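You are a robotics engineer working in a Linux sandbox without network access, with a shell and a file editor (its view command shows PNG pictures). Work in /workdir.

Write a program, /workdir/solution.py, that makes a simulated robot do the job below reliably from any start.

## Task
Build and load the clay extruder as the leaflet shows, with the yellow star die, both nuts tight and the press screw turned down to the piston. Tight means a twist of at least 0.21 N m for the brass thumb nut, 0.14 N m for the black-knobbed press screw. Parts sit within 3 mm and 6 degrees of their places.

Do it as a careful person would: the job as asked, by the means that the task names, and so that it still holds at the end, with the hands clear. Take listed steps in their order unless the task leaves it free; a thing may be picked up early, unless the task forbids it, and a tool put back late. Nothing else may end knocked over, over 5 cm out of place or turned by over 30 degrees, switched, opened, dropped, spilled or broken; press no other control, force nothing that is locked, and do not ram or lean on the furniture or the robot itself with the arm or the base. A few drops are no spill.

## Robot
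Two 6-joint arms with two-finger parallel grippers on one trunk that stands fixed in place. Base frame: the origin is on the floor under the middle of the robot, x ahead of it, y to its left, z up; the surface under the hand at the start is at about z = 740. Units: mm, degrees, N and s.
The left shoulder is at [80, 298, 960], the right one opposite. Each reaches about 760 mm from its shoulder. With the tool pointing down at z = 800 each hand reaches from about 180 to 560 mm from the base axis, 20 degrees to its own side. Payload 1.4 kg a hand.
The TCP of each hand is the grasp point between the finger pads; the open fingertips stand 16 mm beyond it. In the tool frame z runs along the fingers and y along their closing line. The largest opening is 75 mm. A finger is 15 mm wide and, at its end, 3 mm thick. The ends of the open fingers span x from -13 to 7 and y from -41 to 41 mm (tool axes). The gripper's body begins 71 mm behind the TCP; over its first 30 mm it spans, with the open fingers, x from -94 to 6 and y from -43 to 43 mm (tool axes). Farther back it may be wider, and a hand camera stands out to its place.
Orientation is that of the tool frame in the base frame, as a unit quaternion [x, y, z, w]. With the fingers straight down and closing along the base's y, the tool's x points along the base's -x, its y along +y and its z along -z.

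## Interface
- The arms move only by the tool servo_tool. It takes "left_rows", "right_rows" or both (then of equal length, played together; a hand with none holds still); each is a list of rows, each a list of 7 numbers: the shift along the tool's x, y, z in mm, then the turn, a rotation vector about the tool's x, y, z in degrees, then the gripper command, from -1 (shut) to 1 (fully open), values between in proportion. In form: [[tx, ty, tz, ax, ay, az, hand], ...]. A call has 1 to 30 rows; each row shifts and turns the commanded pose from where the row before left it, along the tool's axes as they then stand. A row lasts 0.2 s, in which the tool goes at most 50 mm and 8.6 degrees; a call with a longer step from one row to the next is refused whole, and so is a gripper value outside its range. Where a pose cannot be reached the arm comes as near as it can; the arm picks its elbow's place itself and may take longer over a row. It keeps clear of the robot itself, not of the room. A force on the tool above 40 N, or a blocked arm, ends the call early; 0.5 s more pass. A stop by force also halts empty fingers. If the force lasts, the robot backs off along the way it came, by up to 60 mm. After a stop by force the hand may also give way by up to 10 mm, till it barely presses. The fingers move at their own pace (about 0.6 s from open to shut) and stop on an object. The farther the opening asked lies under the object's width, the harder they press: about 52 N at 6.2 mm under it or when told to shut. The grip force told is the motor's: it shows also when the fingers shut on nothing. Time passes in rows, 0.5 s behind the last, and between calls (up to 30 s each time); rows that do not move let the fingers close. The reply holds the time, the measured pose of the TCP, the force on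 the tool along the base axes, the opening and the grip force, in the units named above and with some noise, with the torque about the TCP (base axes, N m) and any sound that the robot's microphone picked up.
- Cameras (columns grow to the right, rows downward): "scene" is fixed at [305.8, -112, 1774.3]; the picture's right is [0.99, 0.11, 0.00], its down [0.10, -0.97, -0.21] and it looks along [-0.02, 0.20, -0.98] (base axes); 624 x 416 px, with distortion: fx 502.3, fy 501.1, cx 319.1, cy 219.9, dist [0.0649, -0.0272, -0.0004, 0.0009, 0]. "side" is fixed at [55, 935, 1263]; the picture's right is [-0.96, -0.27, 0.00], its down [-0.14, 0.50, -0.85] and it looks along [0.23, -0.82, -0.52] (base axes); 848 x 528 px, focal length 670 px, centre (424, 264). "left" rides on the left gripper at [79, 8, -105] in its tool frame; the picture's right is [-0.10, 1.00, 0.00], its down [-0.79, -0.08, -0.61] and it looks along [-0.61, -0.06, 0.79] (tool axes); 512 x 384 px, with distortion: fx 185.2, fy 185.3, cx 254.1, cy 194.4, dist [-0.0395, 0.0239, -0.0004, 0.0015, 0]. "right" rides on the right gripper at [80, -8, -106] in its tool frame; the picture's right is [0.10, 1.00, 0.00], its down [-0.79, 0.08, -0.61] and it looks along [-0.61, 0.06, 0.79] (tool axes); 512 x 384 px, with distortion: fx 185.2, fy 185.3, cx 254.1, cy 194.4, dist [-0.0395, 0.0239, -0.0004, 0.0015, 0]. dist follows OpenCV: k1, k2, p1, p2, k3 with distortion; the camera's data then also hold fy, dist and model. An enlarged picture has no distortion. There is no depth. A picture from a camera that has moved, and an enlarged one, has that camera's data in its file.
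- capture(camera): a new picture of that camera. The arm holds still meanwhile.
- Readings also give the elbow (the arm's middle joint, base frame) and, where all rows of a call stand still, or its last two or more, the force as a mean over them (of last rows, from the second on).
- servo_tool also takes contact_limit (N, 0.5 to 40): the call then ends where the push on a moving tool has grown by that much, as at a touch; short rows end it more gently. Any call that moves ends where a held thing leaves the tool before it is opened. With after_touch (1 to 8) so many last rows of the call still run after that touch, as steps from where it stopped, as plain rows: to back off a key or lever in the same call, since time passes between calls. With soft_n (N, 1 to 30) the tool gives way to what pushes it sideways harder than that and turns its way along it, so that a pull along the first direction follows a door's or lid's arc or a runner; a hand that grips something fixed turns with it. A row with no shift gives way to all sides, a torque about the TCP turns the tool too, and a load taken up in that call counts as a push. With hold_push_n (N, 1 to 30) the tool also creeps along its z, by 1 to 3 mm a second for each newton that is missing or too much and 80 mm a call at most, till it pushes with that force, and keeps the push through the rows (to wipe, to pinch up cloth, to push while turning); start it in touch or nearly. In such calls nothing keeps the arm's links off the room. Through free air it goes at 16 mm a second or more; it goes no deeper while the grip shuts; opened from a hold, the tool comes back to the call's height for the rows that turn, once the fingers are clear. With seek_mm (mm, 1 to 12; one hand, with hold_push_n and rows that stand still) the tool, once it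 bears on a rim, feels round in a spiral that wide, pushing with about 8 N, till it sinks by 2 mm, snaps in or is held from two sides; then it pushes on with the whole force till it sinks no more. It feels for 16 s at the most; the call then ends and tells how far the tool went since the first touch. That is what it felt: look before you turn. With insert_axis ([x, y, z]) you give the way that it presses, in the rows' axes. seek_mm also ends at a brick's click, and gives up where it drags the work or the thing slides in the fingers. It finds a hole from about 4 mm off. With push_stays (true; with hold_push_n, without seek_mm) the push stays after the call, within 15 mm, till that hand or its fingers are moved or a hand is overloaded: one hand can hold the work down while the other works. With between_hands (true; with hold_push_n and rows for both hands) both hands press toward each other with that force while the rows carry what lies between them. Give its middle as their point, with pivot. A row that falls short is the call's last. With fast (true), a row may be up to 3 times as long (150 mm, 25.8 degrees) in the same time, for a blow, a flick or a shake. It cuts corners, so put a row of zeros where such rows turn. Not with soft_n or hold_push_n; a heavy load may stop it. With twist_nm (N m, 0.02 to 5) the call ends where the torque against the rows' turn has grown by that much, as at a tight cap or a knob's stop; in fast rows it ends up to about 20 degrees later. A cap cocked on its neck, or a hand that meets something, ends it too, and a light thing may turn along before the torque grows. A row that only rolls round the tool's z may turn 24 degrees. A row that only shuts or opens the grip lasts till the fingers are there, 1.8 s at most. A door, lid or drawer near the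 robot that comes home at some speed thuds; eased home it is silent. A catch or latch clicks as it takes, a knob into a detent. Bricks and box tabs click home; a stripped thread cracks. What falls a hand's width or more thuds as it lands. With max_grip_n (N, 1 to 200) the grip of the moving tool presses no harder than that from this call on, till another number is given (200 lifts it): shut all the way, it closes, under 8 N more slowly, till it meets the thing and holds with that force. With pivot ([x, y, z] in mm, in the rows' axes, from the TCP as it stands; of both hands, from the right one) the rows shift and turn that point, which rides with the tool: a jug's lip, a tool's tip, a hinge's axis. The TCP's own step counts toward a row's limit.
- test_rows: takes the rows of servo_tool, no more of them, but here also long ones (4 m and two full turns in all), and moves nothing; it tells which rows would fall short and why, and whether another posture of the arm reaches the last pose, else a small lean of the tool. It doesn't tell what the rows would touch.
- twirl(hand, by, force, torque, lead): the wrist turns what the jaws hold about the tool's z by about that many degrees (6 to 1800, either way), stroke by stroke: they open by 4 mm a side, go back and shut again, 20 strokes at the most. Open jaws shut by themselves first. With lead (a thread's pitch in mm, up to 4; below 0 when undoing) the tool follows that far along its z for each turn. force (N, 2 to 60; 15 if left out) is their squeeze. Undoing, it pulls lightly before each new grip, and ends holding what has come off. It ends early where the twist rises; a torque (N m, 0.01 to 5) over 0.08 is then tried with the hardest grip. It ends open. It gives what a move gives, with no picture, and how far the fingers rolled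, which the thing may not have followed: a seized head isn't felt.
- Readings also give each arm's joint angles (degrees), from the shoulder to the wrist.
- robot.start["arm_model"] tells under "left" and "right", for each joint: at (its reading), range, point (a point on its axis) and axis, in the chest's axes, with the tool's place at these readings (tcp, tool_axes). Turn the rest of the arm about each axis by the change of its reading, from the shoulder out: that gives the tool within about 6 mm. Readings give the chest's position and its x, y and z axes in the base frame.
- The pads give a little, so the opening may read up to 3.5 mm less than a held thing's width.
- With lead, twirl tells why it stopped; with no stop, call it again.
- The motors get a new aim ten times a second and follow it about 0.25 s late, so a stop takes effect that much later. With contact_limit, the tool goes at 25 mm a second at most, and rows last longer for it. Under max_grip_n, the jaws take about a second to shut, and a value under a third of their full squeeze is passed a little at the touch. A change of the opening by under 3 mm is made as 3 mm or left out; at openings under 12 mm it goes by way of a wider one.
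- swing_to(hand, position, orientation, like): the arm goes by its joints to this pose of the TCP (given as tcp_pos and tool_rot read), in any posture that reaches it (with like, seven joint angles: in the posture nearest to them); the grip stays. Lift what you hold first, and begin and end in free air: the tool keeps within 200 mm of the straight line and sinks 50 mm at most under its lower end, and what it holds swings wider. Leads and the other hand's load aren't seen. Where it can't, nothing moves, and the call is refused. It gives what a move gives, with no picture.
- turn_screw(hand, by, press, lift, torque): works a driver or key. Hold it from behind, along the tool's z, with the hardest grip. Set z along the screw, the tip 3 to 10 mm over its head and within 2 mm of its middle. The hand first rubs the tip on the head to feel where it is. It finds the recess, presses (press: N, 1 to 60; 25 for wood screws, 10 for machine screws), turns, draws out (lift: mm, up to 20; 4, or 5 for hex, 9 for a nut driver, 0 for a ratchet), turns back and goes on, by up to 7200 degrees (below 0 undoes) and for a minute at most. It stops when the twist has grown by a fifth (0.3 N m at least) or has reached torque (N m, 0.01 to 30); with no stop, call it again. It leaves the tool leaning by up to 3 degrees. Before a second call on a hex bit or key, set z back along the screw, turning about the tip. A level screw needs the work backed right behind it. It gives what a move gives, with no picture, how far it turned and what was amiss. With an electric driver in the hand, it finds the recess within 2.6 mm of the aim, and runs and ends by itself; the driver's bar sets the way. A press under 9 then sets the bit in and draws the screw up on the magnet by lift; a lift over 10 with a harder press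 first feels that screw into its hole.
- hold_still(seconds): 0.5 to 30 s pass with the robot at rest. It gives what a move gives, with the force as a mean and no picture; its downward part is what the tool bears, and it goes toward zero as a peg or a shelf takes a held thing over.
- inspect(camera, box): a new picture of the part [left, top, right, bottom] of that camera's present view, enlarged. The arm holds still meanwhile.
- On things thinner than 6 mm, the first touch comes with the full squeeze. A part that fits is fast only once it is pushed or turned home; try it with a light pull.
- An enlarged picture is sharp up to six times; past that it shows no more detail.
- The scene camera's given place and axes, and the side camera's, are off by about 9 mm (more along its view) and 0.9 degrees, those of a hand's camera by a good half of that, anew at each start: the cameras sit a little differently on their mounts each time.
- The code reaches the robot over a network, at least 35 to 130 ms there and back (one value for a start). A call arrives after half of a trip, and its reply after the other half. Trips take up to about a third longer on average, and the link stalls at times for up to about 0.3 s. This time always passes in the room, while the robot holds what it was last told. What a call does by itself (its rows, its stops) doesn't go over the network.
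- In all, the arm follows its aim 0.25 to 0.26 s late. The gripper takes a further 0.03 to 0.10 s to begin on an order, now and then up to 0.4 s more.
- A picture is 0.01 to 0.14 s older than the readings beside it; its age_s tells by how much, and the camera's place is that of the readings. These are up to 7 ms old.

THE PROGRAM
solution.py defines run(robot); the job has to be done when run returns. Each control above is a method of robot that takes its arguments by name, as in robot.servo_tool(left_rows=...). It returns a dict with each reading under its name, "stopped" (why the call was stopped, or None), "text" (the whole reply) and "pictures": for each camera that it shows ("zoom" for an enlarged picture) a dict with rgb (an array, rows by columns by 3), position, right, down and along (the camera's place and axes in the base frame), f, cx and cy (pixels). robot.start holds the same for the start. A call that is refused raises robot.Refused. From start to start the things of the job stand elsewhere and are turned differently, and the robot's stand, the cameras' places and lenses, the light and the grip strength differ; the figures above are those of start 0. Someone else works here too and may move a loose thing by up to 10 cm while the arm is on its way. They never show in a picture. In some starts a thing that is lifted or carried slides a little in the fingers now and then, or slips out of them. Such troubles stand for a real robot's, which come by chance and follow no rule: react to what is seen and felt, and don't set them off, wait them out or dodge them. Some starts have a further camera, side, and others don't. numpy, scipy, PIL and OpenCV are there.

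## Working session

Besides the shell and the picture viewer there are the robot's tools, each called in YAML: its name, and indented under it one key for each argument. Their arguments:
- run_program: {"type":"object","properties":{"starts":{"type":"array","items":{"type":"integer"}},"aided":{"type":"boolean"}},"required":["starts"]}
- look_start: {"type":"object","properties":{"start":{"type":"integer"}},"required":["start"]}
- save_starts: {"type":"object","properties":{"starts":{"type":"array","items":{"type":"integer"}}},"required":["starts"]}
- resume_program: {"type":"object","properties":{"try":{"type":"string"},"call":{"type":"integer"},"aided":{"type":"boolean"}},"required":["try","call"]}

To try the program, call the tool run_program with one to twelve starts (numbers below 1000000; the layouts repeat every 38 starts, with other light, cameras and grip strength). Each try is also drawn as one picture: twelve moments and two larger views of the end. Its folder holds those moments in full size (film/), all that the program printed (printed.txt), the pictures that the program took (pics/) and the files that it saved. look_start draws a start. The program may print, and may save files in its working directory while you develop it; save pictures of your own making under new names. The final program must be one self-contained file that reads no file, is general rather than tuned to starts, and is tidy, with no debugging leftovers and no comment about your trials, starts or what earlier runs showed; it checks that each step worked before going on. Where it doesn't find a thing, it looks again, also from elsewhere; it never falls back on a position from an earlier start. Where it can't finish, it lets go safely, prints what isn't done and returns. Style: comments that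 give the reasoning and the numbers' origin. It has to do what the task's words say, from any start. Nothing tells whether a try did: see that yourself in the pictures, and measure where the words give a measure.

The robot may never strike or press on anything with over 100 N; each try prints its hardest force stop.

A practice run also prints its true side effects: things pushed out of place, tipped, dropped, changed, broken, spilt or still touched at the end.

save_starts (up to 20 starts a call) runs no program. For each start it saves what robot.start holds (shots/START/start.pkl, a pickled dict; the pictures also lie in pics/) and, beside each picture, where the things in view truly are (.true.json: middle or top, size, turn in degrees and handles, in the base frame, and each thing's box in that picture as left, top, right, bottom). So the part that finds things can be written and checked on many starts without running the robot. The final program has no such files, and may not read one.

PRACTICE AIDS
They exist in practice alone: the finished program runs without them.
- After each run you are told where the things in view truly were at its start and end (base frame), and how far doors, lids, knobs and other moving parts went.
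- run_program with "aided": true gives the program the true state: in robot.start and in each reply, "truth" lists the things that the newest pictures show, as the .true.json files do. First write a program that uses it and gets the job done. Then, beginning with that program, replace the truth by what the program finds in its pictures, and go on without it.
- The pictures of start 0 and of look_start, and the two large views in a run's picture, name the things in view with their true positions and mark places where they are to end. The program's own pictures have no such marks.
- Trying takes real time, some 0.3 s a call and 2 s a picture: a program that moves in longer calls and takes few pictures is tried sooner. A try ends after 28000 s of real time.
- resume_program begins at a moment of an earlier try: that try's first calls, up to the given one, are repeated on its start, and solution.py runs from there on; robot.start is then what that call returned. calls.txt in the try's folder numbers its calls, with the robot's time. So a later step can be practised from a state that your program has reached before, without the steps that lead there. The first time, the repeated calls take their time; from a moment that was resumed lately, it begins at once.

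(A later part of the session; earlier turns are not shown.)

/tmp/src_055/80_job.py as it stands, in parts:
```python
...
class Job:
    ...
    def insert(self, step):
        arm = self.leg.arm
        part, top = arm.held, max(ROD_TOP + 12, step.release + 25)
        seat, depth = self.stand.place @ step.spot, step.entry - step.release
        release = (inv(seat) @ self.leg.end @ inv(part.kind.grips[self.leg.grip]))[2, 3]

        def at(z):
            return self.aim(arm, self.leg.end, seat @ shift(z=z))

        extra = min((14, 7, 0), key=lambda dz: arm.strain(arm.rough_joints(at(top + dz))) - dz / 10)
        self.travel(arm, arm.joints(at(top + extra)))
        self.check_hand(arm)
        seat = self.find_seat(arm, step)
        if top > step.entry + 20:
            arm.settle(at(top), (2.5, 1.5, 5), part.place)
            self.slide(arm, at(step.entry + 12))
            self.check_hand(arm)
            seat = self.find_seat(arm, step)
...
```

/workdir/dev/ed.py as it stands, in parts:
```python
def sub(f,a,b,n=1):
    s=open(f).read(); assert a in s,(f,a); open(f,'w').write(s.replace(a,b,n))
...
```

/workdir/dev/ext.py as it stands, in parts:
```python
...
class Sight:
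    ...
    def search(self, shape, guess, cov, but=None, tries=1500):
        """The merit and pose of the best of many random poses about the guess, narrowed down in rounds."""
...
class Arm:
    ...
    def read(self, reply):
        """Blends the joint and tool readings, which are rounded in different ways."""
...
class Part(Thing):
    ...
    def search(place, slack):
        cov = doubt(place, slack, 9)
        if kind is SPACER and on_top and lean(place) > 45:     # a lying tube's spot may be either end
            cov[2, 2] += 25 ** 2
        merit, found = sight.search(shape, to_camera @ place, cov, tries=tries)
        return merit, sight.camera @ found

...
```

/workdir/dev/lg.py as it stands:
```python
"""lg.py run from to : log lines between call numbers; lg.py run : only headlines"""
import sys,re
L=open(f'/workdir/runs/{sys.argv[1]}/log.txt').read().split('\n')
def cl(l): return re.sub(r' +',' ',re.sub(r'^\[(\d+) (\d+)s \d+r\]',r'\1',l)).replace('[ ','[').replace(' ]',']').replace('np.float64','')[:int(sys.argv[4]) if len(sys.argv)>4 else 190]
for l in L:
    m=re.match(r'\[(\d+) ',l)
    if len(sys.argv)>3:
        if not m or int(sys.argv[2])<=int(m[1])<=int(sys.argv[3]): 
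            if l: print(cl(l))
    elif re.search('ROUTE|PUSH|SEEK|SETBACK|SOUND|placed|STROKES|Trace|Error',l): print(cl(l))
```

```bash
cd /workdir; python3 dev/lg.py 055_start249 140 243 170 | grep -v "change\|drift\|SURVEY\|settled" | head -70; echo;  python3 dev/lg.py 055_start249 535 625 170 | grep -v "change\|drift\|SURVEY\|settled" | head -60
```

```text
144 hand 49.0 0.5 0.46 [-0.02 -0.09 0.04 0.04 -0.08 -0.01] choice 0 [0.5, 0.46] foot [-0.05 -0.11 0.06]
146 stand 0.72 380.9 [0.21 0.41 0.07 -0.03 -0.06 -0.09]
146 seat [0.21 0.41 0.07 -0.03 -0.06 -0.09] off [0. 0.]
151 press [-4.5 0. -5.] [0 0 0] foot [-1.2 -0.47 2.63] turn [0.5 0.89 0.1] [1.1 -1. -0.2]
152 press [2.5 0.28 -1.] [0.6 0. -2.5] foot [1.68 -0.21 1.96] turn [-0.08 -0.03 0.05] [-1.2 1.3 2.1]
153 press [-3.12 1.46 -1.] [-0.64 0. -2.5] foot [1.1 -0.59 2.05] turn [0.53 0.7 0.07] [3.7 -3.1 0.7]
154 press [-3.12 1.69 -1.] [-1.14 0. -2.5] foot [-1.23 -0.67 1.42] turn [0.36 0.44 0.22] [-2.9 1.1 2.8]
155 lower 10.0 [0. 0.] [-0.14 -1.23 14.13] [1.2 0. 1.9]
156 press [0. 0. -6.5] [0 0 0] foot [2.71 0.36 -1.65] turn [0.19 0.41 0.02] [0.1 0.2 0.5]
157 press [-1.5 -0.21 -1.] [-0.3 0. -2.5] foot [0.28 0.73 -1.59] turn [0.18 0.5 0.] [4. -1.7 0.4]
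158 press [-1.5 -0.44 -1.] [-0.8 0. -2.5] foot [-2.05 -0.68 -1.55] turn [0.14 -0.17 0.04] [0.3 1. 2.1]
159 press [1.88 1.21 -1.] [0.77 0. -2.5] foot [-1.63 -0.04 -1.77] turn [-0.48 -0.97 -0.04] [-6.7 3.3 1.9]
160 press [1.88 0.83 -1.] [1.27 0. -2.5] foot [-1.28 0.24 -1.17] turn [-0.21 -0.61 -0.09] [3.2 -2. 2.8]
161 press [1.88 0.66 -1.] [1.77 0. -2.5] foot [-1.28 0.22 -1.63] turn [-0.24 -0.65 -0.09] [-4.3 2.1 2.]
162 press [1.88 0.67 -1.] [2.27 0. -2.5] foot [-1.24 -0.15 -1.36] turn [-0.24 -0.64 -0.05] [-1.8 0.8 2.3]
163 press [-2.25 0.89 -1.] [-2.05 0. -2.5] foot [-7.96 1.21 -1.78] turn [-0.98 -0.99 0.58] [-0.7 -2.1 1.3]
164 press [2.4 -1.53 -1.] [1.58 0. -2.5] foot [-1.44 -0.19 -1.62] turn [-0.39 -0.62 0.07] [-5.4 3.2 2.2]
165 press [2.4 -0.69 -1.] [1.73 0. -2.5] foot [-1.07 -0.18 -1.48] turn [-0.57 -0.77 -0.1] [-5. 2.2 5.1]
166 press [2.4 -0.69 -1.] [2.23 0. -2.5] foot [-1.09 -1.43 -1.12] turn [-0.57 -0.73 0.01] [0.1 -1.3 1.8]
167 press [2.4 0.06 -1.] [2.73 0. -2.5] foot [-0.99 0.01 -1.79] turn [-0.48 -0.63 -0.18] [-4.8 1.1 2.8]
168 press [-2.4 -0.8 -1.] [-2.2 0. -2.5] foot [-3.34 1.33 -1.78] turn [-0.36 -0.16 0.02] [5.1 -2.9 2.3]
169 press [2.4 0.8 -1.] [1.68 0. -2.5] foot [-1.75 0.85 -1.94] turn [-0.62 -0.73 0.06] [-6.4 4.1 3.2]
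170 press [2.4 1.09 -1.] [2.18 0. -2.5] foot [-1.5 0.4 -1.73] turn [-0.65 -0.74 0.12] [-3.4 1.6 2.8]
171 press [2.4 1.36 -1.] [2.68 0. -2.5] foot [-1.26 0.01 -1.63] turn [-0.61 -0.69 0.06] [-1.3 -0.4 2.1]
172 press [2.4 1.59 -1.] [3. 0. -2.5] foot [-0.81 -0. -1.31] turn [-0.53 -0.59 0.05] [-0.3 -0.8 3.3]
173 press [-2.4 1.6 -1.] [-2.2 0. -2.5] foot [-5.99 0.78 -1.32] turn [-0.56 -0.78 0.69] [4.5 -4.2 1.8]
174 press [2.4 -2.07 -1.] [1.68 0. -2.5] foot [-1.5 0.09 -1.58] turn [-0.39 -0.81 -0.06] [-3.8 2.5 3.1]
175 press [2.4 -1.65 -1.] [1.83 0. -2.5] foot [-1.1 -1.23 -1.63] turn [-0.56 -0.81 0.06] [-4.5 3.6 1.9]
176 press [2.4 -0.86 -1.] [2.33 0. -2.5] foot [-0.74 -1.2 -1.28] turn [-0.56 -0.54 0.02] [1.6 -2.2 3.6]
177 press [2.4 -0.88 -1.] [2.83 0. -2.5] foot [-0.37 0.58 -1.42] turn [-0.34 -0.55 -0.17] [0.3 -0.6 4.4]
178 press [-2.4 -1.95 -1.] [-2.2 0. -2.5] foot [-2.96 -0.72 -1.31] turn [-0.37 -0.03 0.01] [5.7 -3.7 1.8]
179 press [2.4 0.43 -1.] [1.68 0. -2.5] foot [-1.29 -0. -1.61] turn [-0.56 -0.55 -0.01] [-4.6 2.6 2.1]
180 press [2.4 0. -1.] [2.18 0. -2.5] foot [-0.99 0.28 -1.61] turn [-0.63 -0.75 0.04] [-4. 0.5 2.6]
181 press [2.4 -0.17 -1.] [2.68 0. -2.5] foot [-0.73 0.55 -1.7] turn [-0.51 -0.56 -0.06] [-1.5 -0.4 2.1]
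182 press [2.4 -0.33 -1.] [3. 0. -2.5] foot [-0.61 0.35 -1.87] turn [-0.53 -0.56 -0.05] [-5.8 2.2 0.9]
187 stand 0.72 307.9 [0.42 0.5 0.24 -0.03 0.12 -0.13]
187 placed white tile 54.0 0.71 165.2 [-0.03 1.53 1.64 3.31 -0.59 -0.02]
187 SETBACK the white tile does not sit right
205 scene stand 0.69 1303.3 [0.23 -0.27 -0.02 0.01 -0.05 -0.04]
205 PUSH white tile [0.37 1.69 17.86] [39.36 1.69 -59.64 1.69] 31.96 -2.96
217 BLOCKED goal [38.88 54.4 -11.93 -82.92 -24.7 -33.31] q [38.28 54.51 -12.74 -85.54 -25.3 -33.3] command [39.27 53.75 -11.73 -83.5 -25.24 -33.52] lag [-0.11 -0.71 -0.65
217 SETBACK something is in the right hand's way
238 scene stand 0.68 1361.3 [0.17 -0.32 -0.01 0. -0.05 -0.05]
241 stand 0.74 465.9 [-0.99 -0.25 -0.29 0.02 0.12 -0.18]
241 placed white tile 54.0 0.76 168.0 [-0.16 -0.3 -0.42 -0.25 0.01 89.98]
241 CHECKPOINT white tile
243 ROUTE die holder left 16.94 58 [12.93 0. 17.76 0. -45. 0.] [-0.87 -13.2 73.47] True

535 press [0. 0. -6.5] [0 0 0] foot [1.72 0.02 -2.52] turn [0.39 0.6 0.15] [-5. 3.3 -1.8]
536 press [-1.5 -0.01 -1.] [-0.3 0. -2.5] foot [1.09 0.04 -0.93] turn [0.21 0.33 0.02] [3. -1.8 -0.5]
537 press [-1.5 -0.02 -1.] [-0.8 0. -2.5] foot [1.11 -0.25 -0.62] turn [0.29 0.33 0.05] [5.7 -3.8 0.6]
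538 press [-1.5 0.15 -1.] [-1.3 0. -2.5] foot [0.93 -0.38 -2.42] turn [0.12 0.35 0.08] [1.2 -0.4 -1.5]
539 press [-1.5 0.23 -1.] [-1.8 0. -2.5] foot [0.87 1.74 -2.38] turn [0.26 0.23 -0.11] [1.9 -1.1 -1.3]
540 press [1.88 -0.25 -1.] [1.74 0. -2.5] foot [1.35 0.32 -10.28] turn [-0.49 -0.66 0.01] [-2.2 1.9 -1.9]
541 lower 105.57 [0. 0.] [4.73 -0.77 121.53] [4.5 -3.4 3.6]
542 press [0. 0. -6.5] [0 0 0] foot [3.72 0.57 -2.81] turn [0.34 0.93 0.13] [-2.1 2.2 -0.9]
543 press [-1.5 -0.34 -1.] [-0.3 0. -2.5] foot [2.89 0.94 -1.78] turn [0.13 0.58 0.1] [0.4 0.4 -3.6]
544 press [-1.5 -0.57 -1.] [-0.8 0. -2.5] foot [3.08 0.35 -1.14] turn [0.27 0.8 0.2] [5.9 -3.9 0.6]
545 press [-1.5 -0.21 -1.] [-1.3 0. -2.5] foot [2.87 2.77 -1.77] turn [0.32 0.63 -0.09] [0.9 -0.1 -1.5]
546 press [-1.5 -1.66 -1.] [-1.8 0. -2.5] foot [2.72 1.17 -1.6] turn [0.27 0.63 0.03] [4.7 -1.2 -0.9]
547 press [1.88 0.1 -1.] [1.74 0. -2.5] foot [3.22 0.31 -6.76] turn [-0.24 -0.06 -0.07] [-3.5 1.8 -1.5]
548 lower 98.78 [0. 0.] [5.19 -0.42 107.94] [1.7 -0.3 3.2]
549 press [0. 0. -6.5] [0 0 0] foot [4.62 0.7 -0.27] turn [0.47 1.02 0.02] [0.6 -0.6 1.5]
550 press [-1.5 -0.42 -1.] [-0.3 0. -2.5] foot [4.07 0.63 -0.42] turn [0.4 0.96 0.04] [4. -2.9 0.2]
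551 press [-1.5 -0.38 -1.] [-0.8 0. -2.5] foot [4.21 0.88 -0.07] turn [0.45 0.98 -0.01] [7.7 -4.9 -1.4]
552 press [-1.5 -0.53 -1.] [-1.3 0. -2.5] foot [4.08 0.45 -0.1] turn [0.42 0.98 0.05] [8.9 -6.2 -0.4]
553 press [-1.5 -0.27 -1.] [-1.8 0. -2.5] foot [3.57 0.3 -0.73] turn [0.32 0.89 0.06] [4.7 -3.8 -1.2]
554 press [1.88 0.62 -1.] [1.74 0. -2.5] foot [4.19 1.93 -7.4] turn [-0.11 0.06 -0.03] [-5.1 3.9 -0.5]
555 lower 84.56 [0. 0.] [4.41 -2.38 93.8] [1.8 -1.2 3.3]
556 press [0. 0. -6.5] [0 0 0] foot [4.99 0.78 -0.2] turn [0.44 0.95 0.01] [1.5 -0.4 0.3]
557 press [-1.5 -0.47 -1.] [-0.3 0. -2.5] foot [3.89 0.58 -0.7] turn [0.36 0.89 0.07] [1.5 -1.6 -2.5]
558 press [-1.5 -0.35 -1.] [-0.8 0. -2.5] foot [3.88 0.13 -0.33] turn [0.36 0.95 0.25] [6.8 -3.8 -0.4]
559 press [-1.5 -0.08 -1.] [-1.3 0. -2.5] foot [3.8 1.21 -0.6] turn [0.37 0.9 0.15] [5. -2.7 0.2]
560 press [-1.5 -0.72 -1.] [-1.8 0. -2.5] foot [3.53 0.47 -0.27] turn [0.33 0.89 0.28] [5.6 -3.5 -2.7]
561 press [1.88 0.52 -1.] [1.74 0. -2.5] foot [3.29 1.27 -6.73] turn [-0.11 -0.06 -0.13] [-3. 1.3 -0.6]
562 lower 71.08 [0. 0.] [3.46 -2.99 77.63] [0.6 -1.4 -0.5]
568 stand 0.48 286.0 [-2.53 -0.16 -0.32 0.2 0.21 -0.55]
568 placed spacer 28.1 0.59 176.0 [3.57 -2.66 0.23 -1.24 -2.58 -29.76]
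568 SETBACK the spacer does not sit right
581 scene stand 0.59 1449.3 [-1.08 0.26 -0.09 0.01 -0.09 -0.46]
581 ROUTE spacer right 4.93 15.6 [-6.09 0. 64.29 0. -37.5 0.] [-7.62 -60.76 117.79] True
586 measure spacer 0.67 81.0 [0.66 2.98 0.89] 0.71
591 gripped 15.6 14.2 [0.78 0.24 0.77 -0.03 -0.06 -0.05]
598 hand 14.2 0.79 0.8 [-0.63 -0.52 0.13 -0.03 0.32 0.03] choice 0 [0.79, 0.8] foot [-0.32 -0.47 -0.07]
600 stand 0.71 492.2 [-1.18 0.37 1.29 0.15 0.15 -0.49]
600 seat [-0.84 0.24 1.19 0.12 0.17 -0.53] off [0. 0.]
602 press [0. 0. -6.5] [0 0 0] foot [1.02 0.98 -5.46] turn [-0.06 -0.05 -0.04] [3.6 1.7 -0.7]
603 press [0. 0. -6.5] [0 0 0] foot [1.49 -0.23 -9.72] turn [-0.28 0.16 0.04] [2.9 2.3 0.1]
604 lower 108.59 [0. 0.] [1.01 2.08 110.95] [-1.4 -1.2 0.]
605 lower 94.95 [0. 0.] [1.29 1.63 97.61] [0.7 0.9 0.5]
606 lower 81.61 [0. 0.] [1.24 2.22 87.31] [1.3 0.3 -0.6]
607 lower 71.31 [0. 0.] [1.99 2.17 80.67] [0.6 -0.4 1.9]
613 stand 0.67 463.0 [-0.91 2.01 1.22 0.02 -0.12 -0.45]
613 placed spacer 28.1 0.77 174.0 [0.97 0.12 -0.24 -0.26 0.58 30.14]
616 CHECKPOINT spacer
618 ROUTE yoke right 9.69 36 [-27.07 0. 17.56 0. -45. 0.] [-1.05 -25.36 146.75] True
620 measure yoke 0.72 213.6 [-0.87 1.67 -0.13] 0.37
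625 gripped 36 35.3 [0.92 0.51 0.73 -0.05 -0.25 0.]
```

```bash
cd /workdir; python3 dev/lg.py 055_start253 78 133 170 | grep -v "change\|drift\|SURVEY" | head -30;  echo; python3 dev/lg.py 055_start235 | cut -c1-150 | tail -14
```

```text
78 ROUTE press screw left 1.81 11 [-8.66 0. 35.49 -0. -120. -0.] [-122.72 -244.47 22.05] False
82 measure press screw 0.63 151.6 [-7.42 2.54 -3.53] 91.86
84 settled 1 [-0.47 -0.05 -1.9 0.26 0.01 0.01]
93 settled 6 [-2.22 1.31 -5.5 0.11 0.57 0.19]
94 gripped 11 10.1 [3.58 3.48 3.46 -0.44 0.41 -0.11]
97 SETBACK the left hand is caught
106 PUT AWAY press screw -4.81 [-124.92 -212.74 4.09 73.75 -0.21 0.16]
110 hand 10.1 0.36 0.5 [-3.28 3.68 -1.26 14.29 -5.07 -7.78] choice 1 [0.36, 0.5] foot [-3.05 -0.21 1.7]
112 hand 10.1 0.3 0.51 [-3.27 3.84 -1.23 15.16 -4.95 -8.13] choice 2 [0.3, 0.51, 0.5] foot [-3.07 -0.19 1.6]
133 scene stand 0.75 1503.1 [-0.33 0.12 -0.01 -0.06 -0.11 0.06]
133 ROUTE white tile left 4.76 50 [-2.59 0. 21.3 0. -15. 0.] [-2.59 0. 31.3] True

457 placed spacer 28.0 0.61 174.0 [1.32 -0.49 -0.22 -0.01 -0.02 -29.67]
462 ROUTE yoke left 11.5 36 [-26.09 0. 18.29 0. -37.5 0.] [0.35 26.75 146.9] True
496 placed yoke 48.6 0.74 393.2 [-0.27 0.2 0.34 -0.42 -0.77 -179.76]
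499 ROUTE thumb nut left 1.29 29 [-5. 0. 21.75 0. -30. 0.] [-5.67 54.51 167.71] True
529 placed thumb nut 40.2 0.73 182.4 [1.39 -1.03 -0.65 0.39 0.59 -25.49]
530 STROKES left 5.6 [-3.83 0. 21.92 0. -22.5 0.] 45
634 SETBACK the fingers missed the thumb nut
648 STROKES left 6.59 [-5. 0. 21.75 0. -30. 0.] 30
725 ROUTE thumb nut right 2.07 29 [-6.09 0. 21.29 0. -37.5 0.] [-5.4 -60.15 168.08] True
753 placed thumb nut 42.7 0.79 201.6 [2.02 0.27 -0.92 0.15 0.5 20.27]
754 STROKES right 8.79 [-8.66 0. 18.49 0. -60. 0.] 90
929 ROUTE press screw right 4.03 44 [-7.93 0. 71.57 0. -52.5 0.] [-4.28 -7.48 210.05] True
966 placed press screw 55.3 0.69 304.4 [-1.18 -0.77 0.04 -0.14 0.38 29.48]
967 STROKES left 5.6 [-7.07 0. 72.56 0. -45. 0.] 30
```

```bash
cd /workdir; python3 - <<'E'
exec(open('/workdir/dev/ed.py').read())
sub('80_job.py','extra = min((14, 7, 0), key','extra = min((0, 7, 14), key')
E
cd /workdir; cat > /tmp/slips.py <<'E'
import re,glob,collections,numpy as np
np.set_printoptions(precision=1,suppress=True,linewidth=200)
N=collections.Counter(); S=collections.defaultdict(list); per=collections.defaultdict(list)
for f in sorted(sum((glob.glob(f'runs/{r}_start*/log.txt') for r in ('036','040','046','047','050','052','055')),[])):
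    kind=None; first=False; g=0
    for l in open(f):
        n=re.match(r'\[(\d+)',l); 
        if not n: continue
        n=int(n.group(1))
        if m:=re.search(r'ROUTE (.*?) (left|right) \S+ (\S+)',l): kind=m.group(1).split()[-1]; w=m.group(3)
        elif ' gripped ' in l: N[kind]+=1; first=True; g=n
        elif (m:=re.search(r'\]   hand (\S+) (\S+) (\S+) \[(.*?)\]',l)) and first:
            first=False; x=np.array(m.group(4).split(),float)
            if abs(x[2])>2.5 or abs(x[4])>5: per[f[5:-8]].append(f'{kind}~({x[0]:.0f},{x[2]:.0f},{x[4]:.0f}d)')
        elif 'SETBACK' in l and 'left the tool' in l and first:
            first=False; per[f[5:-8]].append(f"{kind.upper()}/{w}@+{n-g}r{re.search(r'row (.)',l).group(1)}")
print(N)
for k,v in per.items(): print(k,int(k.split('start')[1])%38,' '.join(v))
E
python3 /tmp/slips.py
```

```text
Counter({'nut': 164, 'screw': 163, 'spacer': 161, 'slug': 91, 'holder': 90, 'barrel': 90, 'yoke': 89, 'tile': 86, 'die': 84, 'piston': 80})
036_start11 11 screw~(-3,11,3d)
036_start14 14 screw~(-12,3,4d)
036_start39 1 BARREL/55@+4r6 barrel~(4,3,0d)
036_start56 18 screw~(1,4,2d)
036_start6 6 yoke~(1,5,-2d)
036_start7 7 screw~(2,6,-5d) screw~(1,-4,-1d)
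040_start44 6 SLUG/38@+2r4 YOKE/36@+3r1
040_start45 7 screw~(6,0,-8d)
040_start46 8 BARREL/55@+2r4 spacer~(0,3,1d)
040_start49 11 holder~(2,4,-1d)
040_start51 13 tile~(4,-3,-8d)
040_start52 14 screw~(10,2,-20d)
040_start6 6 SLUG/38@+4r7 SLUG/38@+2r4 yoke~(1,5,-3d)
046_start43 5 screw~(4,-6,4d)
046_start52 14 screw~(-5,0,11d)
046_start76 0 holder~(1,3,-1d)
046_start77 1 SCREW/44.0@+2r4
046_start79 3 SCREW/11.0@+4r5 screw~(-4,3,1d)
046_start80 4 holder~(2,4,-1d) spacer~(6,10,0d)
046_start83 7 spacer~(-3,-3,-1d) screw~(-1,-4,5d)
046_start85 9 SLUG/38@+3r4
046_start87 11 screw~(12,4,-25d)
046_start90 14 holder~(2,7,-1d) screw~(-1,3,-4d)
047_start125 11 SCREW/14.3@+4r8
047_start129 15 screw~(3,-5,3d)
047_start20 20 SLUG/38@+2r4 SCREW/11.0@+4r7 screw~(-3,4,1d)
047_start21 21 screw~(-6,0,10d)
047_start22 22 screw~(4,0,-6d)
047_start25 25 screw~(4,5,-9d)
050_start121 7 SCREW/14.3@+1r6
050_start129 15 screw~(3,-5,3d)
050_start166 14 screw~(1,5,5d)
050_start23 23 SCREW/44.0@+3r4
050_start64 26 piston~(1,-1,-6d)
050_start65 27 piston~(-1,-3,0d)
052_start204 14 screw~(-11,7,10d) holder~(2,5,-2d) spacer~(2,4,0d)
052_start30 30 screw~(-4,1,11d) SLUG/38@+4r6
052_start31 31 tile~(4,-3,-4d) HOLDER/58@+2r4 slug~(2,-0,-7d)
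052_start33 33 spacer~(1,8,-1d)
052_start35 35 spacer~(2,7,-1d)
052_start37 37 holder~(4,5,-2d)
052_start97 21 screw~(0,-3,-1d)
055_start234 6 SLUG/38@+3r3
055_start242 14 screw~(-3,0,6d) HOLDER/58@+2r4
055_start244 16 SLUG/38@+2r4
055_start253 25 screw~(-3,-1,-5d)
```

```bash
cd /workdir; df -h . | tail -1; ls runs | tail -30; wc -l src/*.py
```

```text
/dev/vda        252G   53G   29G  66% /
051_start59
051_start63
051_start7
051_start90
052_start204
052_start28
052_start29
052_start30
052_start31
052_start32
052_start33
052_start34
052_start35
052_start36
052_start37
052_start97
054_start68
054_start70
055_start231
055_start232
055_start234
055_start235
055_start239
055_start242
055_start244
055_start249
055_start250
055_start253
055_start258
055_start260
    27 src/00_head.py
    84 src/10_poses.py
   260 src/20_shapes.py
   201 src/30_vision.py
   354 src/40_arm.py
    66 src/45_hand.py
   355 src/50_parts.py
   147 src/60_plan.py
   203 src/70_scene.py
   941 src/80_job.py
    13 src/90_run.py
  2651 total
```

```bash
cd /workdir; cat src/50_parts.py; grep -n "squeeze" src/*.py
```

```text
# ------------------------------------------------------------------ the parts

class Kind:
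    """A kind of part: its shape, which has its origin in the middle of its foot, and how to grip it.

    holds       for each width that the fingers may close on, along y: the heights that their tips
                may reach down to, which leave the part's lower end free for what it goes into
    ends        the heights of its end faces, and how far from its axis the pads take those
    offsets     how far along x from its middle it may be gripped
    alike       in how many turns about its axis it looks the same; two_ended, also end for end
    side        its lean when tipped over
    centre      the height of its centre of mass, if that isn't in the middle of its bulk
    spin        the doubt about its turn round its axis, where that shows in a picture
    squeeze     the grip (N) that carries it; turning_grip, the one that runs it down its thread
    tight       the reading of Arm.twist_on (N m) at which it counts as tight. That may be a third
                too high and scatters by 0.03, so it is set to over twice what the task asks
    """

    def __init__(self, name, shape, colour, weight, holds, ends=None, offsets=(0,), alike=24, two_ended=False,
                 side=90, centre=None, spin=.1, squeeze=200, pitch=0, turning_grip=0, tight=0):
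        self.name, self.shape, self.colour, self.weight, self.squeeze = name, shape, colour, weight, squeeze
        self.width, self.round, self.two_ended = max(holds), alike == 24, two_ended
        self.turns, self.side, self.spin = np.array([Rz(360 / alike * k) for k in range(alike)]), Rx(side), spin
        self.pitch, self.turning_grip, self.tight = pitch, turning_grip, tight
        self.head = shape.solids[0].middle      # the middle of its bulk
        self.centre = self.head if centre is None else np.array([0, 0, centre])     # of its mass
        pads = []
        for (width, tips), tilt, x in product(holds.items(), np.arange(-120, 121, 7.5), offsets):
            # A tilt lets a corner of the fingertips dip lower.
            corner = np.radians(min(abs(tilt), 45))
            dip = (FINGER_Z[-1] - PADS[2]) * np.cos(corner) + FINGER_FRONT * np.sin(corner)
            for rank, tip in enumerate(tips):
                at, cost = shift(x, 0, tip + dip) @ Ry(-tilt) @ DOWN, rank + abs(x) / (2 if self.round else 20)
                pads.append((at, width, cost))
                if not two_ended and abs(tilt) <= 60:       # for a part that lies upside down
                    below = self.flipped(np.eye(4)) @ at if width == self.width else at @ DOWN
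                    pads.append((below, width, cost + 2))
        if ends:
            low, high, out = ends
            pads += [(shift(0, out, (low + high) / 2) @ Rx(90) @ Rz(yaw), high - low, 5) for yaw in (0, 180)]
        grips = []
        for at, width, cost in pads:
            tool, hand = at @ shift(z=-PADS[2]), hand_balls(round(width) + 6)
            if ((shape.distance(apply(tool, hand[:, :3])) - hand[:, 3]).min() > 2.2
                    and shape.distance(apply(at, [(0, 0, 2)]))[0] < 1):
                grips.append((tool, width, cost))
        self.grips, self.widths, self.grip_costs = map(np.array, zip(*grips))

    @cached_property
    def lies(self):
        """Ways in which the part may lie, some 20 degrees apart."""
        yaws = [0] if self.round else range(0, 360 // len(self.turns), 20)
        flat = [np.eye(4)] if self.two_ended else [np.eye(4), Rx(180)]
        return ([Rz(yaw) @ T for T in flat for yaw in yaws]
                + [Rz(yaw) @ self.side for yaw in range(0, 180 if self.two_ended else 360, 22)])

    def lies_like(self, place):
        """The ways of lying that could be mistaken for this one from afar."""
        axes = pose(place[:3, :3])
        ways = [axes] if self.two_ended else [axes, axes @ Rx(180)]
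        return ways + [T for T in self.lies if self.round and lean(T) % 180 < 1 and norm(T[2] - axes[2]) > .1]

    def rests(self, tipped):
        """The ways in which a part that now leans so far may be laid down on its way to being upright."""
        flat = [Rz(yaw) for yaw in range(0, 1 if self.round else 180, 45)]
        rests = [] if self is SCREW else list(flat)
        if self.round and tipped > 45:
            rests += [Rz(yaw) @ self.side for yaw in range(0, 180 if self.two_ended else 360, 45)]
        if tipped > 135 and not self.two_ended:
            rests += [T @ Rx(180) for T in flat]
        if tipped > 135 and self in (HOLDER, YOKE):     # a bar is turned over by way of its end
            rests += [Rz(yaw) @ Ry(90) for yaw in range(0, 360, 45)]
        return rests

    @cached_property
    def inside(self):
        """Points all through the part's bulk."""
        bulk = self.shape.solids[0]
        points = np.random.default_rng(0).uniform(bulk.low, bulk.high, (300, 3))
        return points[np.all([bulk.distance(points) < -1, *(h.distance(points) > 1 for h in self.shape.holes)], 0)]

    @cached_property
    def disc(self):
        """Level offsets from the part's middle that stay on the part."""
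        a = np.arange(24) * np.pi / 12
        return self.width * np.c_[np.cos(a), np.sin(a), 0 * a] * np.tile([.15, .3, .45], 8)[:, None]

    def flipped(self, place):
        """The place with the part's bulk turned end for end."""
        return place @ shift(z=2 * self.head[2]) @ Rx(180)

    def alike(self, place):
        """All poses that come to the same as this one. Those of a tipped round part begin with its y level."""
        ends = [T for T in (place, self.flipped(place)) if lean(T) < 135] if self.two_ended else [place]
        if self.round and 8 < lean(place) < 172:
            ends = [T @ Rz(np.degrees(np.arctan2(-T[2, 1], -T[2, 0]))) for T in ends]
        return np.vstack([T @ self.turns for T in ends])


# A colour is a list of ranges of the three numbers in Survey.colours, measured in all kinds of
# light. Glare bleaches brass and clay, the piston's top is glossy, and steel mirrors anything.
ANY = [((-9, -9, -9), (9, 9, 9))]
PALE, DULL = [((-.15, -.15, -.22), (.17, .15, 9))], [((-.15, -.15, -9), (.17, .15, .1))]
BLACK = [((-.15, -.15, -9), (.25, .15, -.47))]
YELLOW, RED = [((-.12, -9, -.15), (.14, -.04, 9))], [((.12, -.18, -.5), (9, .15, 9))]
BRASS = [((-.1, -9, -9), (.45, -.45, 9)), ((-.1, -9, .17), (.15, .03, 9))]
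TERRACOTTA = [((.28, -.55, -.7), (.8, -.12, 9)), ((.1, -.55, .14), (.8, -.12, 9))]

# Weights (N) follow from size and material, and pitches from the travel in a number of turns.
KNOB_THICK = 19     # with its hub; toward its rim it tapers and slips out of the pads
TILE = Kind("white tile", tile_shape(), PALE, 1, {50: (4.5,)}, alike=4, two_ended=True)
HOLDER = Kind("die holder", holder_shape(), PALE, 2.3, {58: (2.2,)}, offsets=range(-48, 29, 4), alike=2)
DIE = Kind("yellow star die", puck_shape(23, 13, 1, 1), YELLOW, .4, {46: (6.2,)}, (0, 13, 14), two_ended=True)
BARREL = Kind("barrel", barrel_shape(), ANY, 1.5, {55: (35, 44)}, (0, 60, 22))
SLUG = Kind("clay slug", puck_shape(19, 40, 2.4, 2.7), TERRACOTTA, 1, {38: (24,)}, (0, 40, 4), two_ended=True,
            squeeze=30)
PISTON = Kind("piston", puck_shape(19.3, 24, 1.3, 1.4), DULL, .4, {38.6: (13.5,)}, (0, 24, 4), two_ended=True)
SPACER = Kind("spacer", spacer_shape(), ANY, .9, {15.6: (48, 57)}, offsets=(0, 3, -3), two_ended=True)
YOKE = Kind("yoke", yoke_shape(), RED, 4, {36: (2,)}, offsets=(0, -20, 20), alike=2)
NUT = Kind("thumb nut", nut_shape(), BRASS, .7, {29: (5, 2, -1, 7.5)}, (5, 15, 15),
           pitch=1.25, turning_grip=30, tight=.46)
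SCREW = Kind("press screw", screw_shape(), BLACK, .8, {44: (57, 54), 11: (32, 25)}, (72 - KNOB_THICK, 72, 13.1),
             side=74, centre=42, spin=18, pitch=1.75, turning_grip=16, tight=.32)

# The leaflet's steps. The heights follow from the parts' sizes: where a part's foot
# meets what it goes into or onto, where it is let go, and where it ends.
# Some go into a part that has play of its own, which is then measured, too.
Step = namedtuple("Step", "kind spot entry release seat into", defaults=[None])
STEPS = (Step(TILE, shift(), 12, 10, 10),
         Step(HOLDER, Rz(90), ROD_TOP, 42, 42),
         Step(DIE, shift(), 54, 50, 50, HOLDER),
         Step(BARREL, shift(), 63, 54, 54, DIE),
         Step(SLUG, shift(), 114, 92.5, 63, BARREL),
         Step(PISTON, shift(), 114, 103, 103, BARREL),
         *(Step(SPACER, shift(y=y), ROD_TOP, 54, 54) for y in RODS),
         Step(YOKE, Rz(90), ROD_TOP, 128, 128),
         *(Step(NUT, shift(y=y), ROD_TOP, 145.3, 138) for y in RODS),
         Step(SCREW, shift(), 143, 137.6, 127, YOKE))
LAST_STEP = {step.kind: step for step in STEPS}


class Part(Thing):
    """A perched part lies on what is built; a rejected one has been seen there, but not in its seat."""

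    rejected = False

    def __init__(self, kind, place, perched=False):
        super().__init__(kind.shape, place)
        self.kind, self.perched = kind, perched


def floor_under(points, stand):
    """The height of the table, the board or the stand's plate under each point."""
    floor = TABLE
    for box, at in ((BOARD, np.eye(4)), (STAND.solids[0], stand.place)):
        off = abs((points - apply(at, box.middle)) @ at[:3, :2]) - (box.high - box.low)[:2] / 2
        inside = -np.maximum(off[..., 0], off[..., 1])
        # A step counts in full from 2.5 mm inside, since a part may lean against its side.
        floor = floor + (box.high[2] - box.low[2]) * np.clip(inside / 2.5, 0, 1)
    return floor


def settled(kind, place, stand, slack=.1):
    """The place after the part has tipped about its centre of mass till it can sink no further.
    It stays as it is while that centre lies less than the slack beyond its support."""
    centre = apply(place, kind.centre)
    axes = place[:3, :3]
    tips = np.array([(0, 0, 0, x, y, 0) for x in (0, -1, 1) for y in (0, -1, 1)])
    for size in (4, 1, .25):
        for _ in range(12):
            tried = twist(size * tips)[:, :3, :3] @ axes
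            skin = (kind.shape.skin[::2] - kind.centre) @ tried.transpose(0, 2, 1) + centre
            lifts = (floor_under(skin, stand) - skin[..., 2]).max(1)
            least = (lifts + slack * np.radians(size * norm(tips))).argmin()
            axes = tried[least]
            if least == 0:
                break
    return pose(axes, centre - axes @ kind.centre + (0, 0, lifts[least]))


def uneven(kind, place, stand):
    """Whether a part that lies about there may reach across a step of the floor."""
    skin = apply(place, kind.shape.skin[::5])
    return np.ptp(floor_under(skin + np.array([(4, 4, 0), (-4, -4, 0)])[:, None], stand)) > 1


def resting_doubt(kind, place, along, up, tilt, yaw):
    """The doubt about a part that lies on something, from sigmas in level axes through its bulk."""
    level = inv(place) @ shift(*apply(place, kind.head))
    cov = carried(spread(along, along, up, tilt, tilt, yaw), level) + spread(.05, .05)
    if kind.round:
        cov[5], cov[:, 5], cov[5, 5] = 0, 0, kind.spin ** 2
    return cov


def held_doubt(kind, place, slide=0, swing=0):
    """The doubt about a part at a place in the tool's frame, if it may have slid and swung between the pads."""
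    pads = inv(place) @ shift(*PADS)
    cov = carried(spread(.4, 1, .4, .7, 1.5, .8) + spread(slide, 0, slide, 0, swing, 0), pads)
    # A round part may roll a little between the pads as they close, but it keeps its height.
    along = np.cross(pads[:3, 1], (0, 0, 1))
    cov[:3, :3] += np.outer(along, along) * (1.5 if kind.round else .5) ** 2
    return cov + spread(.01, .01, .01, .01, .01, kind.spin)


def find_swung(sight, kind, tool, place):
    """The likeliest place (tool's frame) of a part that has swung far about the line between the pads."""
    hinge, cov = inv(place) @ shift(*PADS), held_doubt(kind, place, 3, 5)
    guesses = [inv(sight.camera) @ tool @ place @ hinge @ Ry(angle) @ inv(hinge) for angle in range(24, 337, 12)]
    likeliest = best([sight.search(kind.shape, guess, cov, tries=200) for guess in guesses], 2)
    return inv(tool) @ max((sight.find(kind.shape, sight.camera @ T, cov) for T in likeliest), key=evidence).pose


def evidence(found):
    """Chance alone puts a quarter of the edge points on a step. Few things lie upside down."""
    return (found.score - .25) * found.count * (.8 if lean(found.pose) > 135 else 1)


def grid(low, high, step):
    """Points on a level grid, at the height of low."""
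    return np.array([(x, y, low[2]) for x, y in product(*(np.arange(low[i], high[i], step) for i in (0, 1)))])


def best(pairs, count):
    """From pairs of merit and item, so many items of the highest merit."""
    return [item for _, item in sorted(pairs, key=lambda pair: -pair[0])[:count]]


def locate(sight, kind, spot, lies, stand, on_top=True, tries=200, keep=3):
    """Fits a part that is seen toward the spot, lying in one of the given ways.

    The spot is the middle of the part's bulk or, if on_top and the part lies flat, of its top.
    """
    shape, eye, to_camera = kind.shape, sight.camera[:3, 3], inv(sight.camera)

    def lay(place, point, through):
        """Slides the point along its line of sight till the part rests."""
        height = through[2]
        for _ in range(3):
            aim = eye + (through - eye) * (eye[2] - height) / (eye[2] - through[2])
            slack = 4.5 if lean(place) % 180 < 1 else .1
            place = settled(kind, shift(*aim - apply(place, point)) @ place, stand, slack)
            height = apply(place, point)[2]
        return place

    def doubt(place, along, yaw):
        tilt = 3 if lean(place) % 180 > 1 and uneven(kind, place, stand) else 1
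        return resting_doubt(kind, place, along, tilt / 3, tilt, yaw)

    def search(place, slack):
        cov = doubt(place, slack, 9)
        if kind is SPACER and on_top and lean(place) > 45:     # a lying tube's spot may be either end
            cov[2, 2] += 25 ** 2
        merit, found = sight.search(shape, to_camera @ place, cov, tries=tries)
        return merit, sight.camera @ found

    tops = [(on_top and lean(T) % 180 < 1) * T[2, :3] * (shape.solids[0].high - kind.head)[2] for T in lies]
    places = best([search(lay(T, kind.head + top, spot), 4) for T, top in zip(lies, tops)], keep)
    # Near a step, a few mm decide whether the part lies level or tips over it.
    tipped = []
    for place in places:
        head, known = apply(place, kind.head), [place]
        for offset in ((6, 6, 0), (-6, -6, 0), (6, -6, 0), (-6, 6, 0)) if uneven(kind, place, stand) else ():
            other = settled(kind, shift(*offset) @ place, stand)
            if all(norm(other[:3, 2] - T[:3, 2]) > .12 for T in known):
                known.append(other)
                tipped.append(search(other, 5))
    fits = []
    for place in places + best(tipped, keep):
        guess = lay(place, kind.head, apply(place, kind.head))
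        guess = guess if norm(guess[:3, 2] - place[:3, 2]) < .2 else place
        fits.append(sight.find(shape, guess, doubt(guess, 2, 5), wide=not on_top))
    return max(fits, key=evidence)


class Relief:
    """The height of the highest known thing over each square of the bench. Nothing stays on a rod's tip."""

    LOW, STEP = np.array([-300, -600]), 2

    def __init__(self, things):
        cells = np.indices((330, 600)).reshape(2, -1).T
        sky = np.c_[self.LOW + self.STEP * cells, np.full(len(cells), 500)]
        heights = np.full(len(cells), TABLE, np.float32)
        for thing in (GROUND, *things):
            near = np.flatnonzero(norm((sky - thing.middle)[:, :2]) < thing.shape.reach)
            start, way = apply(inv(thing.place), sky[near]), 1e-9 - thing.place[2:3, :3]
            for solid in thing.shape.solids:
                a, b = solid.span(start, way)
                for hole in thing.shape.holes:
                    c, d = hole.span(start, way)
                    a = np.where((c < a + .1) & (d > a), d, a)
                hit = (a < b - .1) & (solid.high[0] - solid.low[0] > 9)
                heights[near[hit]] = np.maximum(heights[near[hit]], 500 - a[hit])
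        self.heights = cv2.erode(heights.reshape(330, 600), np.ones((3, 3)))    # a part may lean against a side

    def under(self, points):
        cells = np.clip(np.round((points[..., :2] - self.LOW) / self.STEP).astype(int), 0, (329, 599))
        return self.heights[cells[..., 0], cells[..., 1]]

    def drop(self, kind, axes, spots):
        """The poses of a part that is lowered over each spot, without turning, till it touches."""
        skin = (kind.shape.skin[::len(kind.shape.skin) // 70] - kind.head) @ axes.T
        places = np.tile(pose(axes, -axes @ kind.head), (len(spots), 1, 1))
        places[:, :2, 3] += spots[:, :2]
        places[:, 2, 3] += (self.under(spots[:, None] + skin) - skin[:, 2]).max(1)
        return places

    def bears(self, kind, place):
        """Whether the part would stay so, since no tip of 10 degrees lets it sink by much."""
        tips = [Rz(yaw) @ Rx(10) @ Rz(-yaw) @ place for yaw in range(0, 360, 45)]
        spot = apply(place, [kind.head])
        heights = [apply(self.drop(kind, T[:3, :3], spot)[0], kind.centre)[2] for T in (place, *tips)]
        return min(heights) > heights[0] - 1.5


def rummage(sights, kind, spots, relief):
    """Fits a part that may lie over any of the spots, at any slant and on top of anything; best fit first.

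    In one picture so free a search may take other things' edges for the part's. Pictures
    from several sides agree only on the part itself.
    """
    shape, random = kind.shape, np.random.default_rng(0)
    bare = [Sight(sight.views, sight.camera, sight.doubt, []) for sight in sights]
    spots = spots[np.argsort(norm(spots - spots.mean(0)))]

    def likeliest(sights, places, blur):
        merit = sum(sight.rate(shape, places, blur) for sight in sights)
        return merit.max(), places[merit.argmax()]

    def rested(place):
        return relief.drop(kind, place[:3, :3], apply(place, [kind.head]))[0]

    def doubt(place, along, tilt):
        return resting_doubt(kind, place, along, .7, tilt, tilt)

    slanted = [twist((0, 0, 0, *random.normal(size=3) * 15)) @ T for T in kind.lies * (12 if kind.round else 40)]
    ways = [T[:3, :3] for T in kind.lies + slanted] + list(Rotation.random(200, 0).as_matrix())
    found = [likeliest(bare, relief.drop(kind, axes, spots), 2.5) for axes in ways]
    for count, along, tilt, blur in ((60, 2, 5, 2), (40, 1.5, 3.5, 1.3), (20, 1, 2, .8), (10, .5, 1, .5)):
        draws = np.vstack([np.zeros(6), random.normal(size=(400, 6))])
        found = [likeliest(sights, T @ twist(draws @ np.linalg.cholesky(doubt(T, along, tilt)).T), blur)
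                 for T in (rested(T) if blur > 1 else T for T in best(found, count))]
    fits = []
    for place in best(found, 6):
        if len(sights) == 1:    # one picture tells the distance poorly
            place = sights[0].find(shape, rested(place), doubt(place, 2, 2), wide=True).pose
        seen = [sight.find(shape, place, doubt(place, 1, 2)) for sight in sights]
        count = sum(fit.count for fit in seen)
        score = sum(fit.score * fit.count for fit in seen) / max(count, 1)
        # An unsteady pose is less likely, but the part may lean on a rod.
        fits.append(Fit(kind.flipped(place) if kind.two_ended and lean(place) > 90 else place, seen[0].cov,
                        score * (1 if relief.bears(kind, place) else .8), count / len(seen)))
    return sorted(fits, key=evidence, reverse=True)
src/50_parts.py:15:    squeeze     the grip (N) that carries it; turning_grip, the one that runs it down its thread
src/50_parts.py:21:                 side=90, centre=None, spin=.1, squeeze=200, pitch=0, turning_grip=0, tight=0):
src/50_parts.py:22:        self.name, self.shape, self.colour, self.weight, self.squeeze = name, shape, colour, weight, squeeze
src/50_parts.py:117:            squeeze=30)
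src/80_job.py:350:        arm.grip(0, max_grip_n=kind.squeeze)
src/80_job.py:804:    def take_hold(self, arm, kind, squeeze):
src/80_job.py:806:        arm.grip(0, max_grip_n=squeeze)
```

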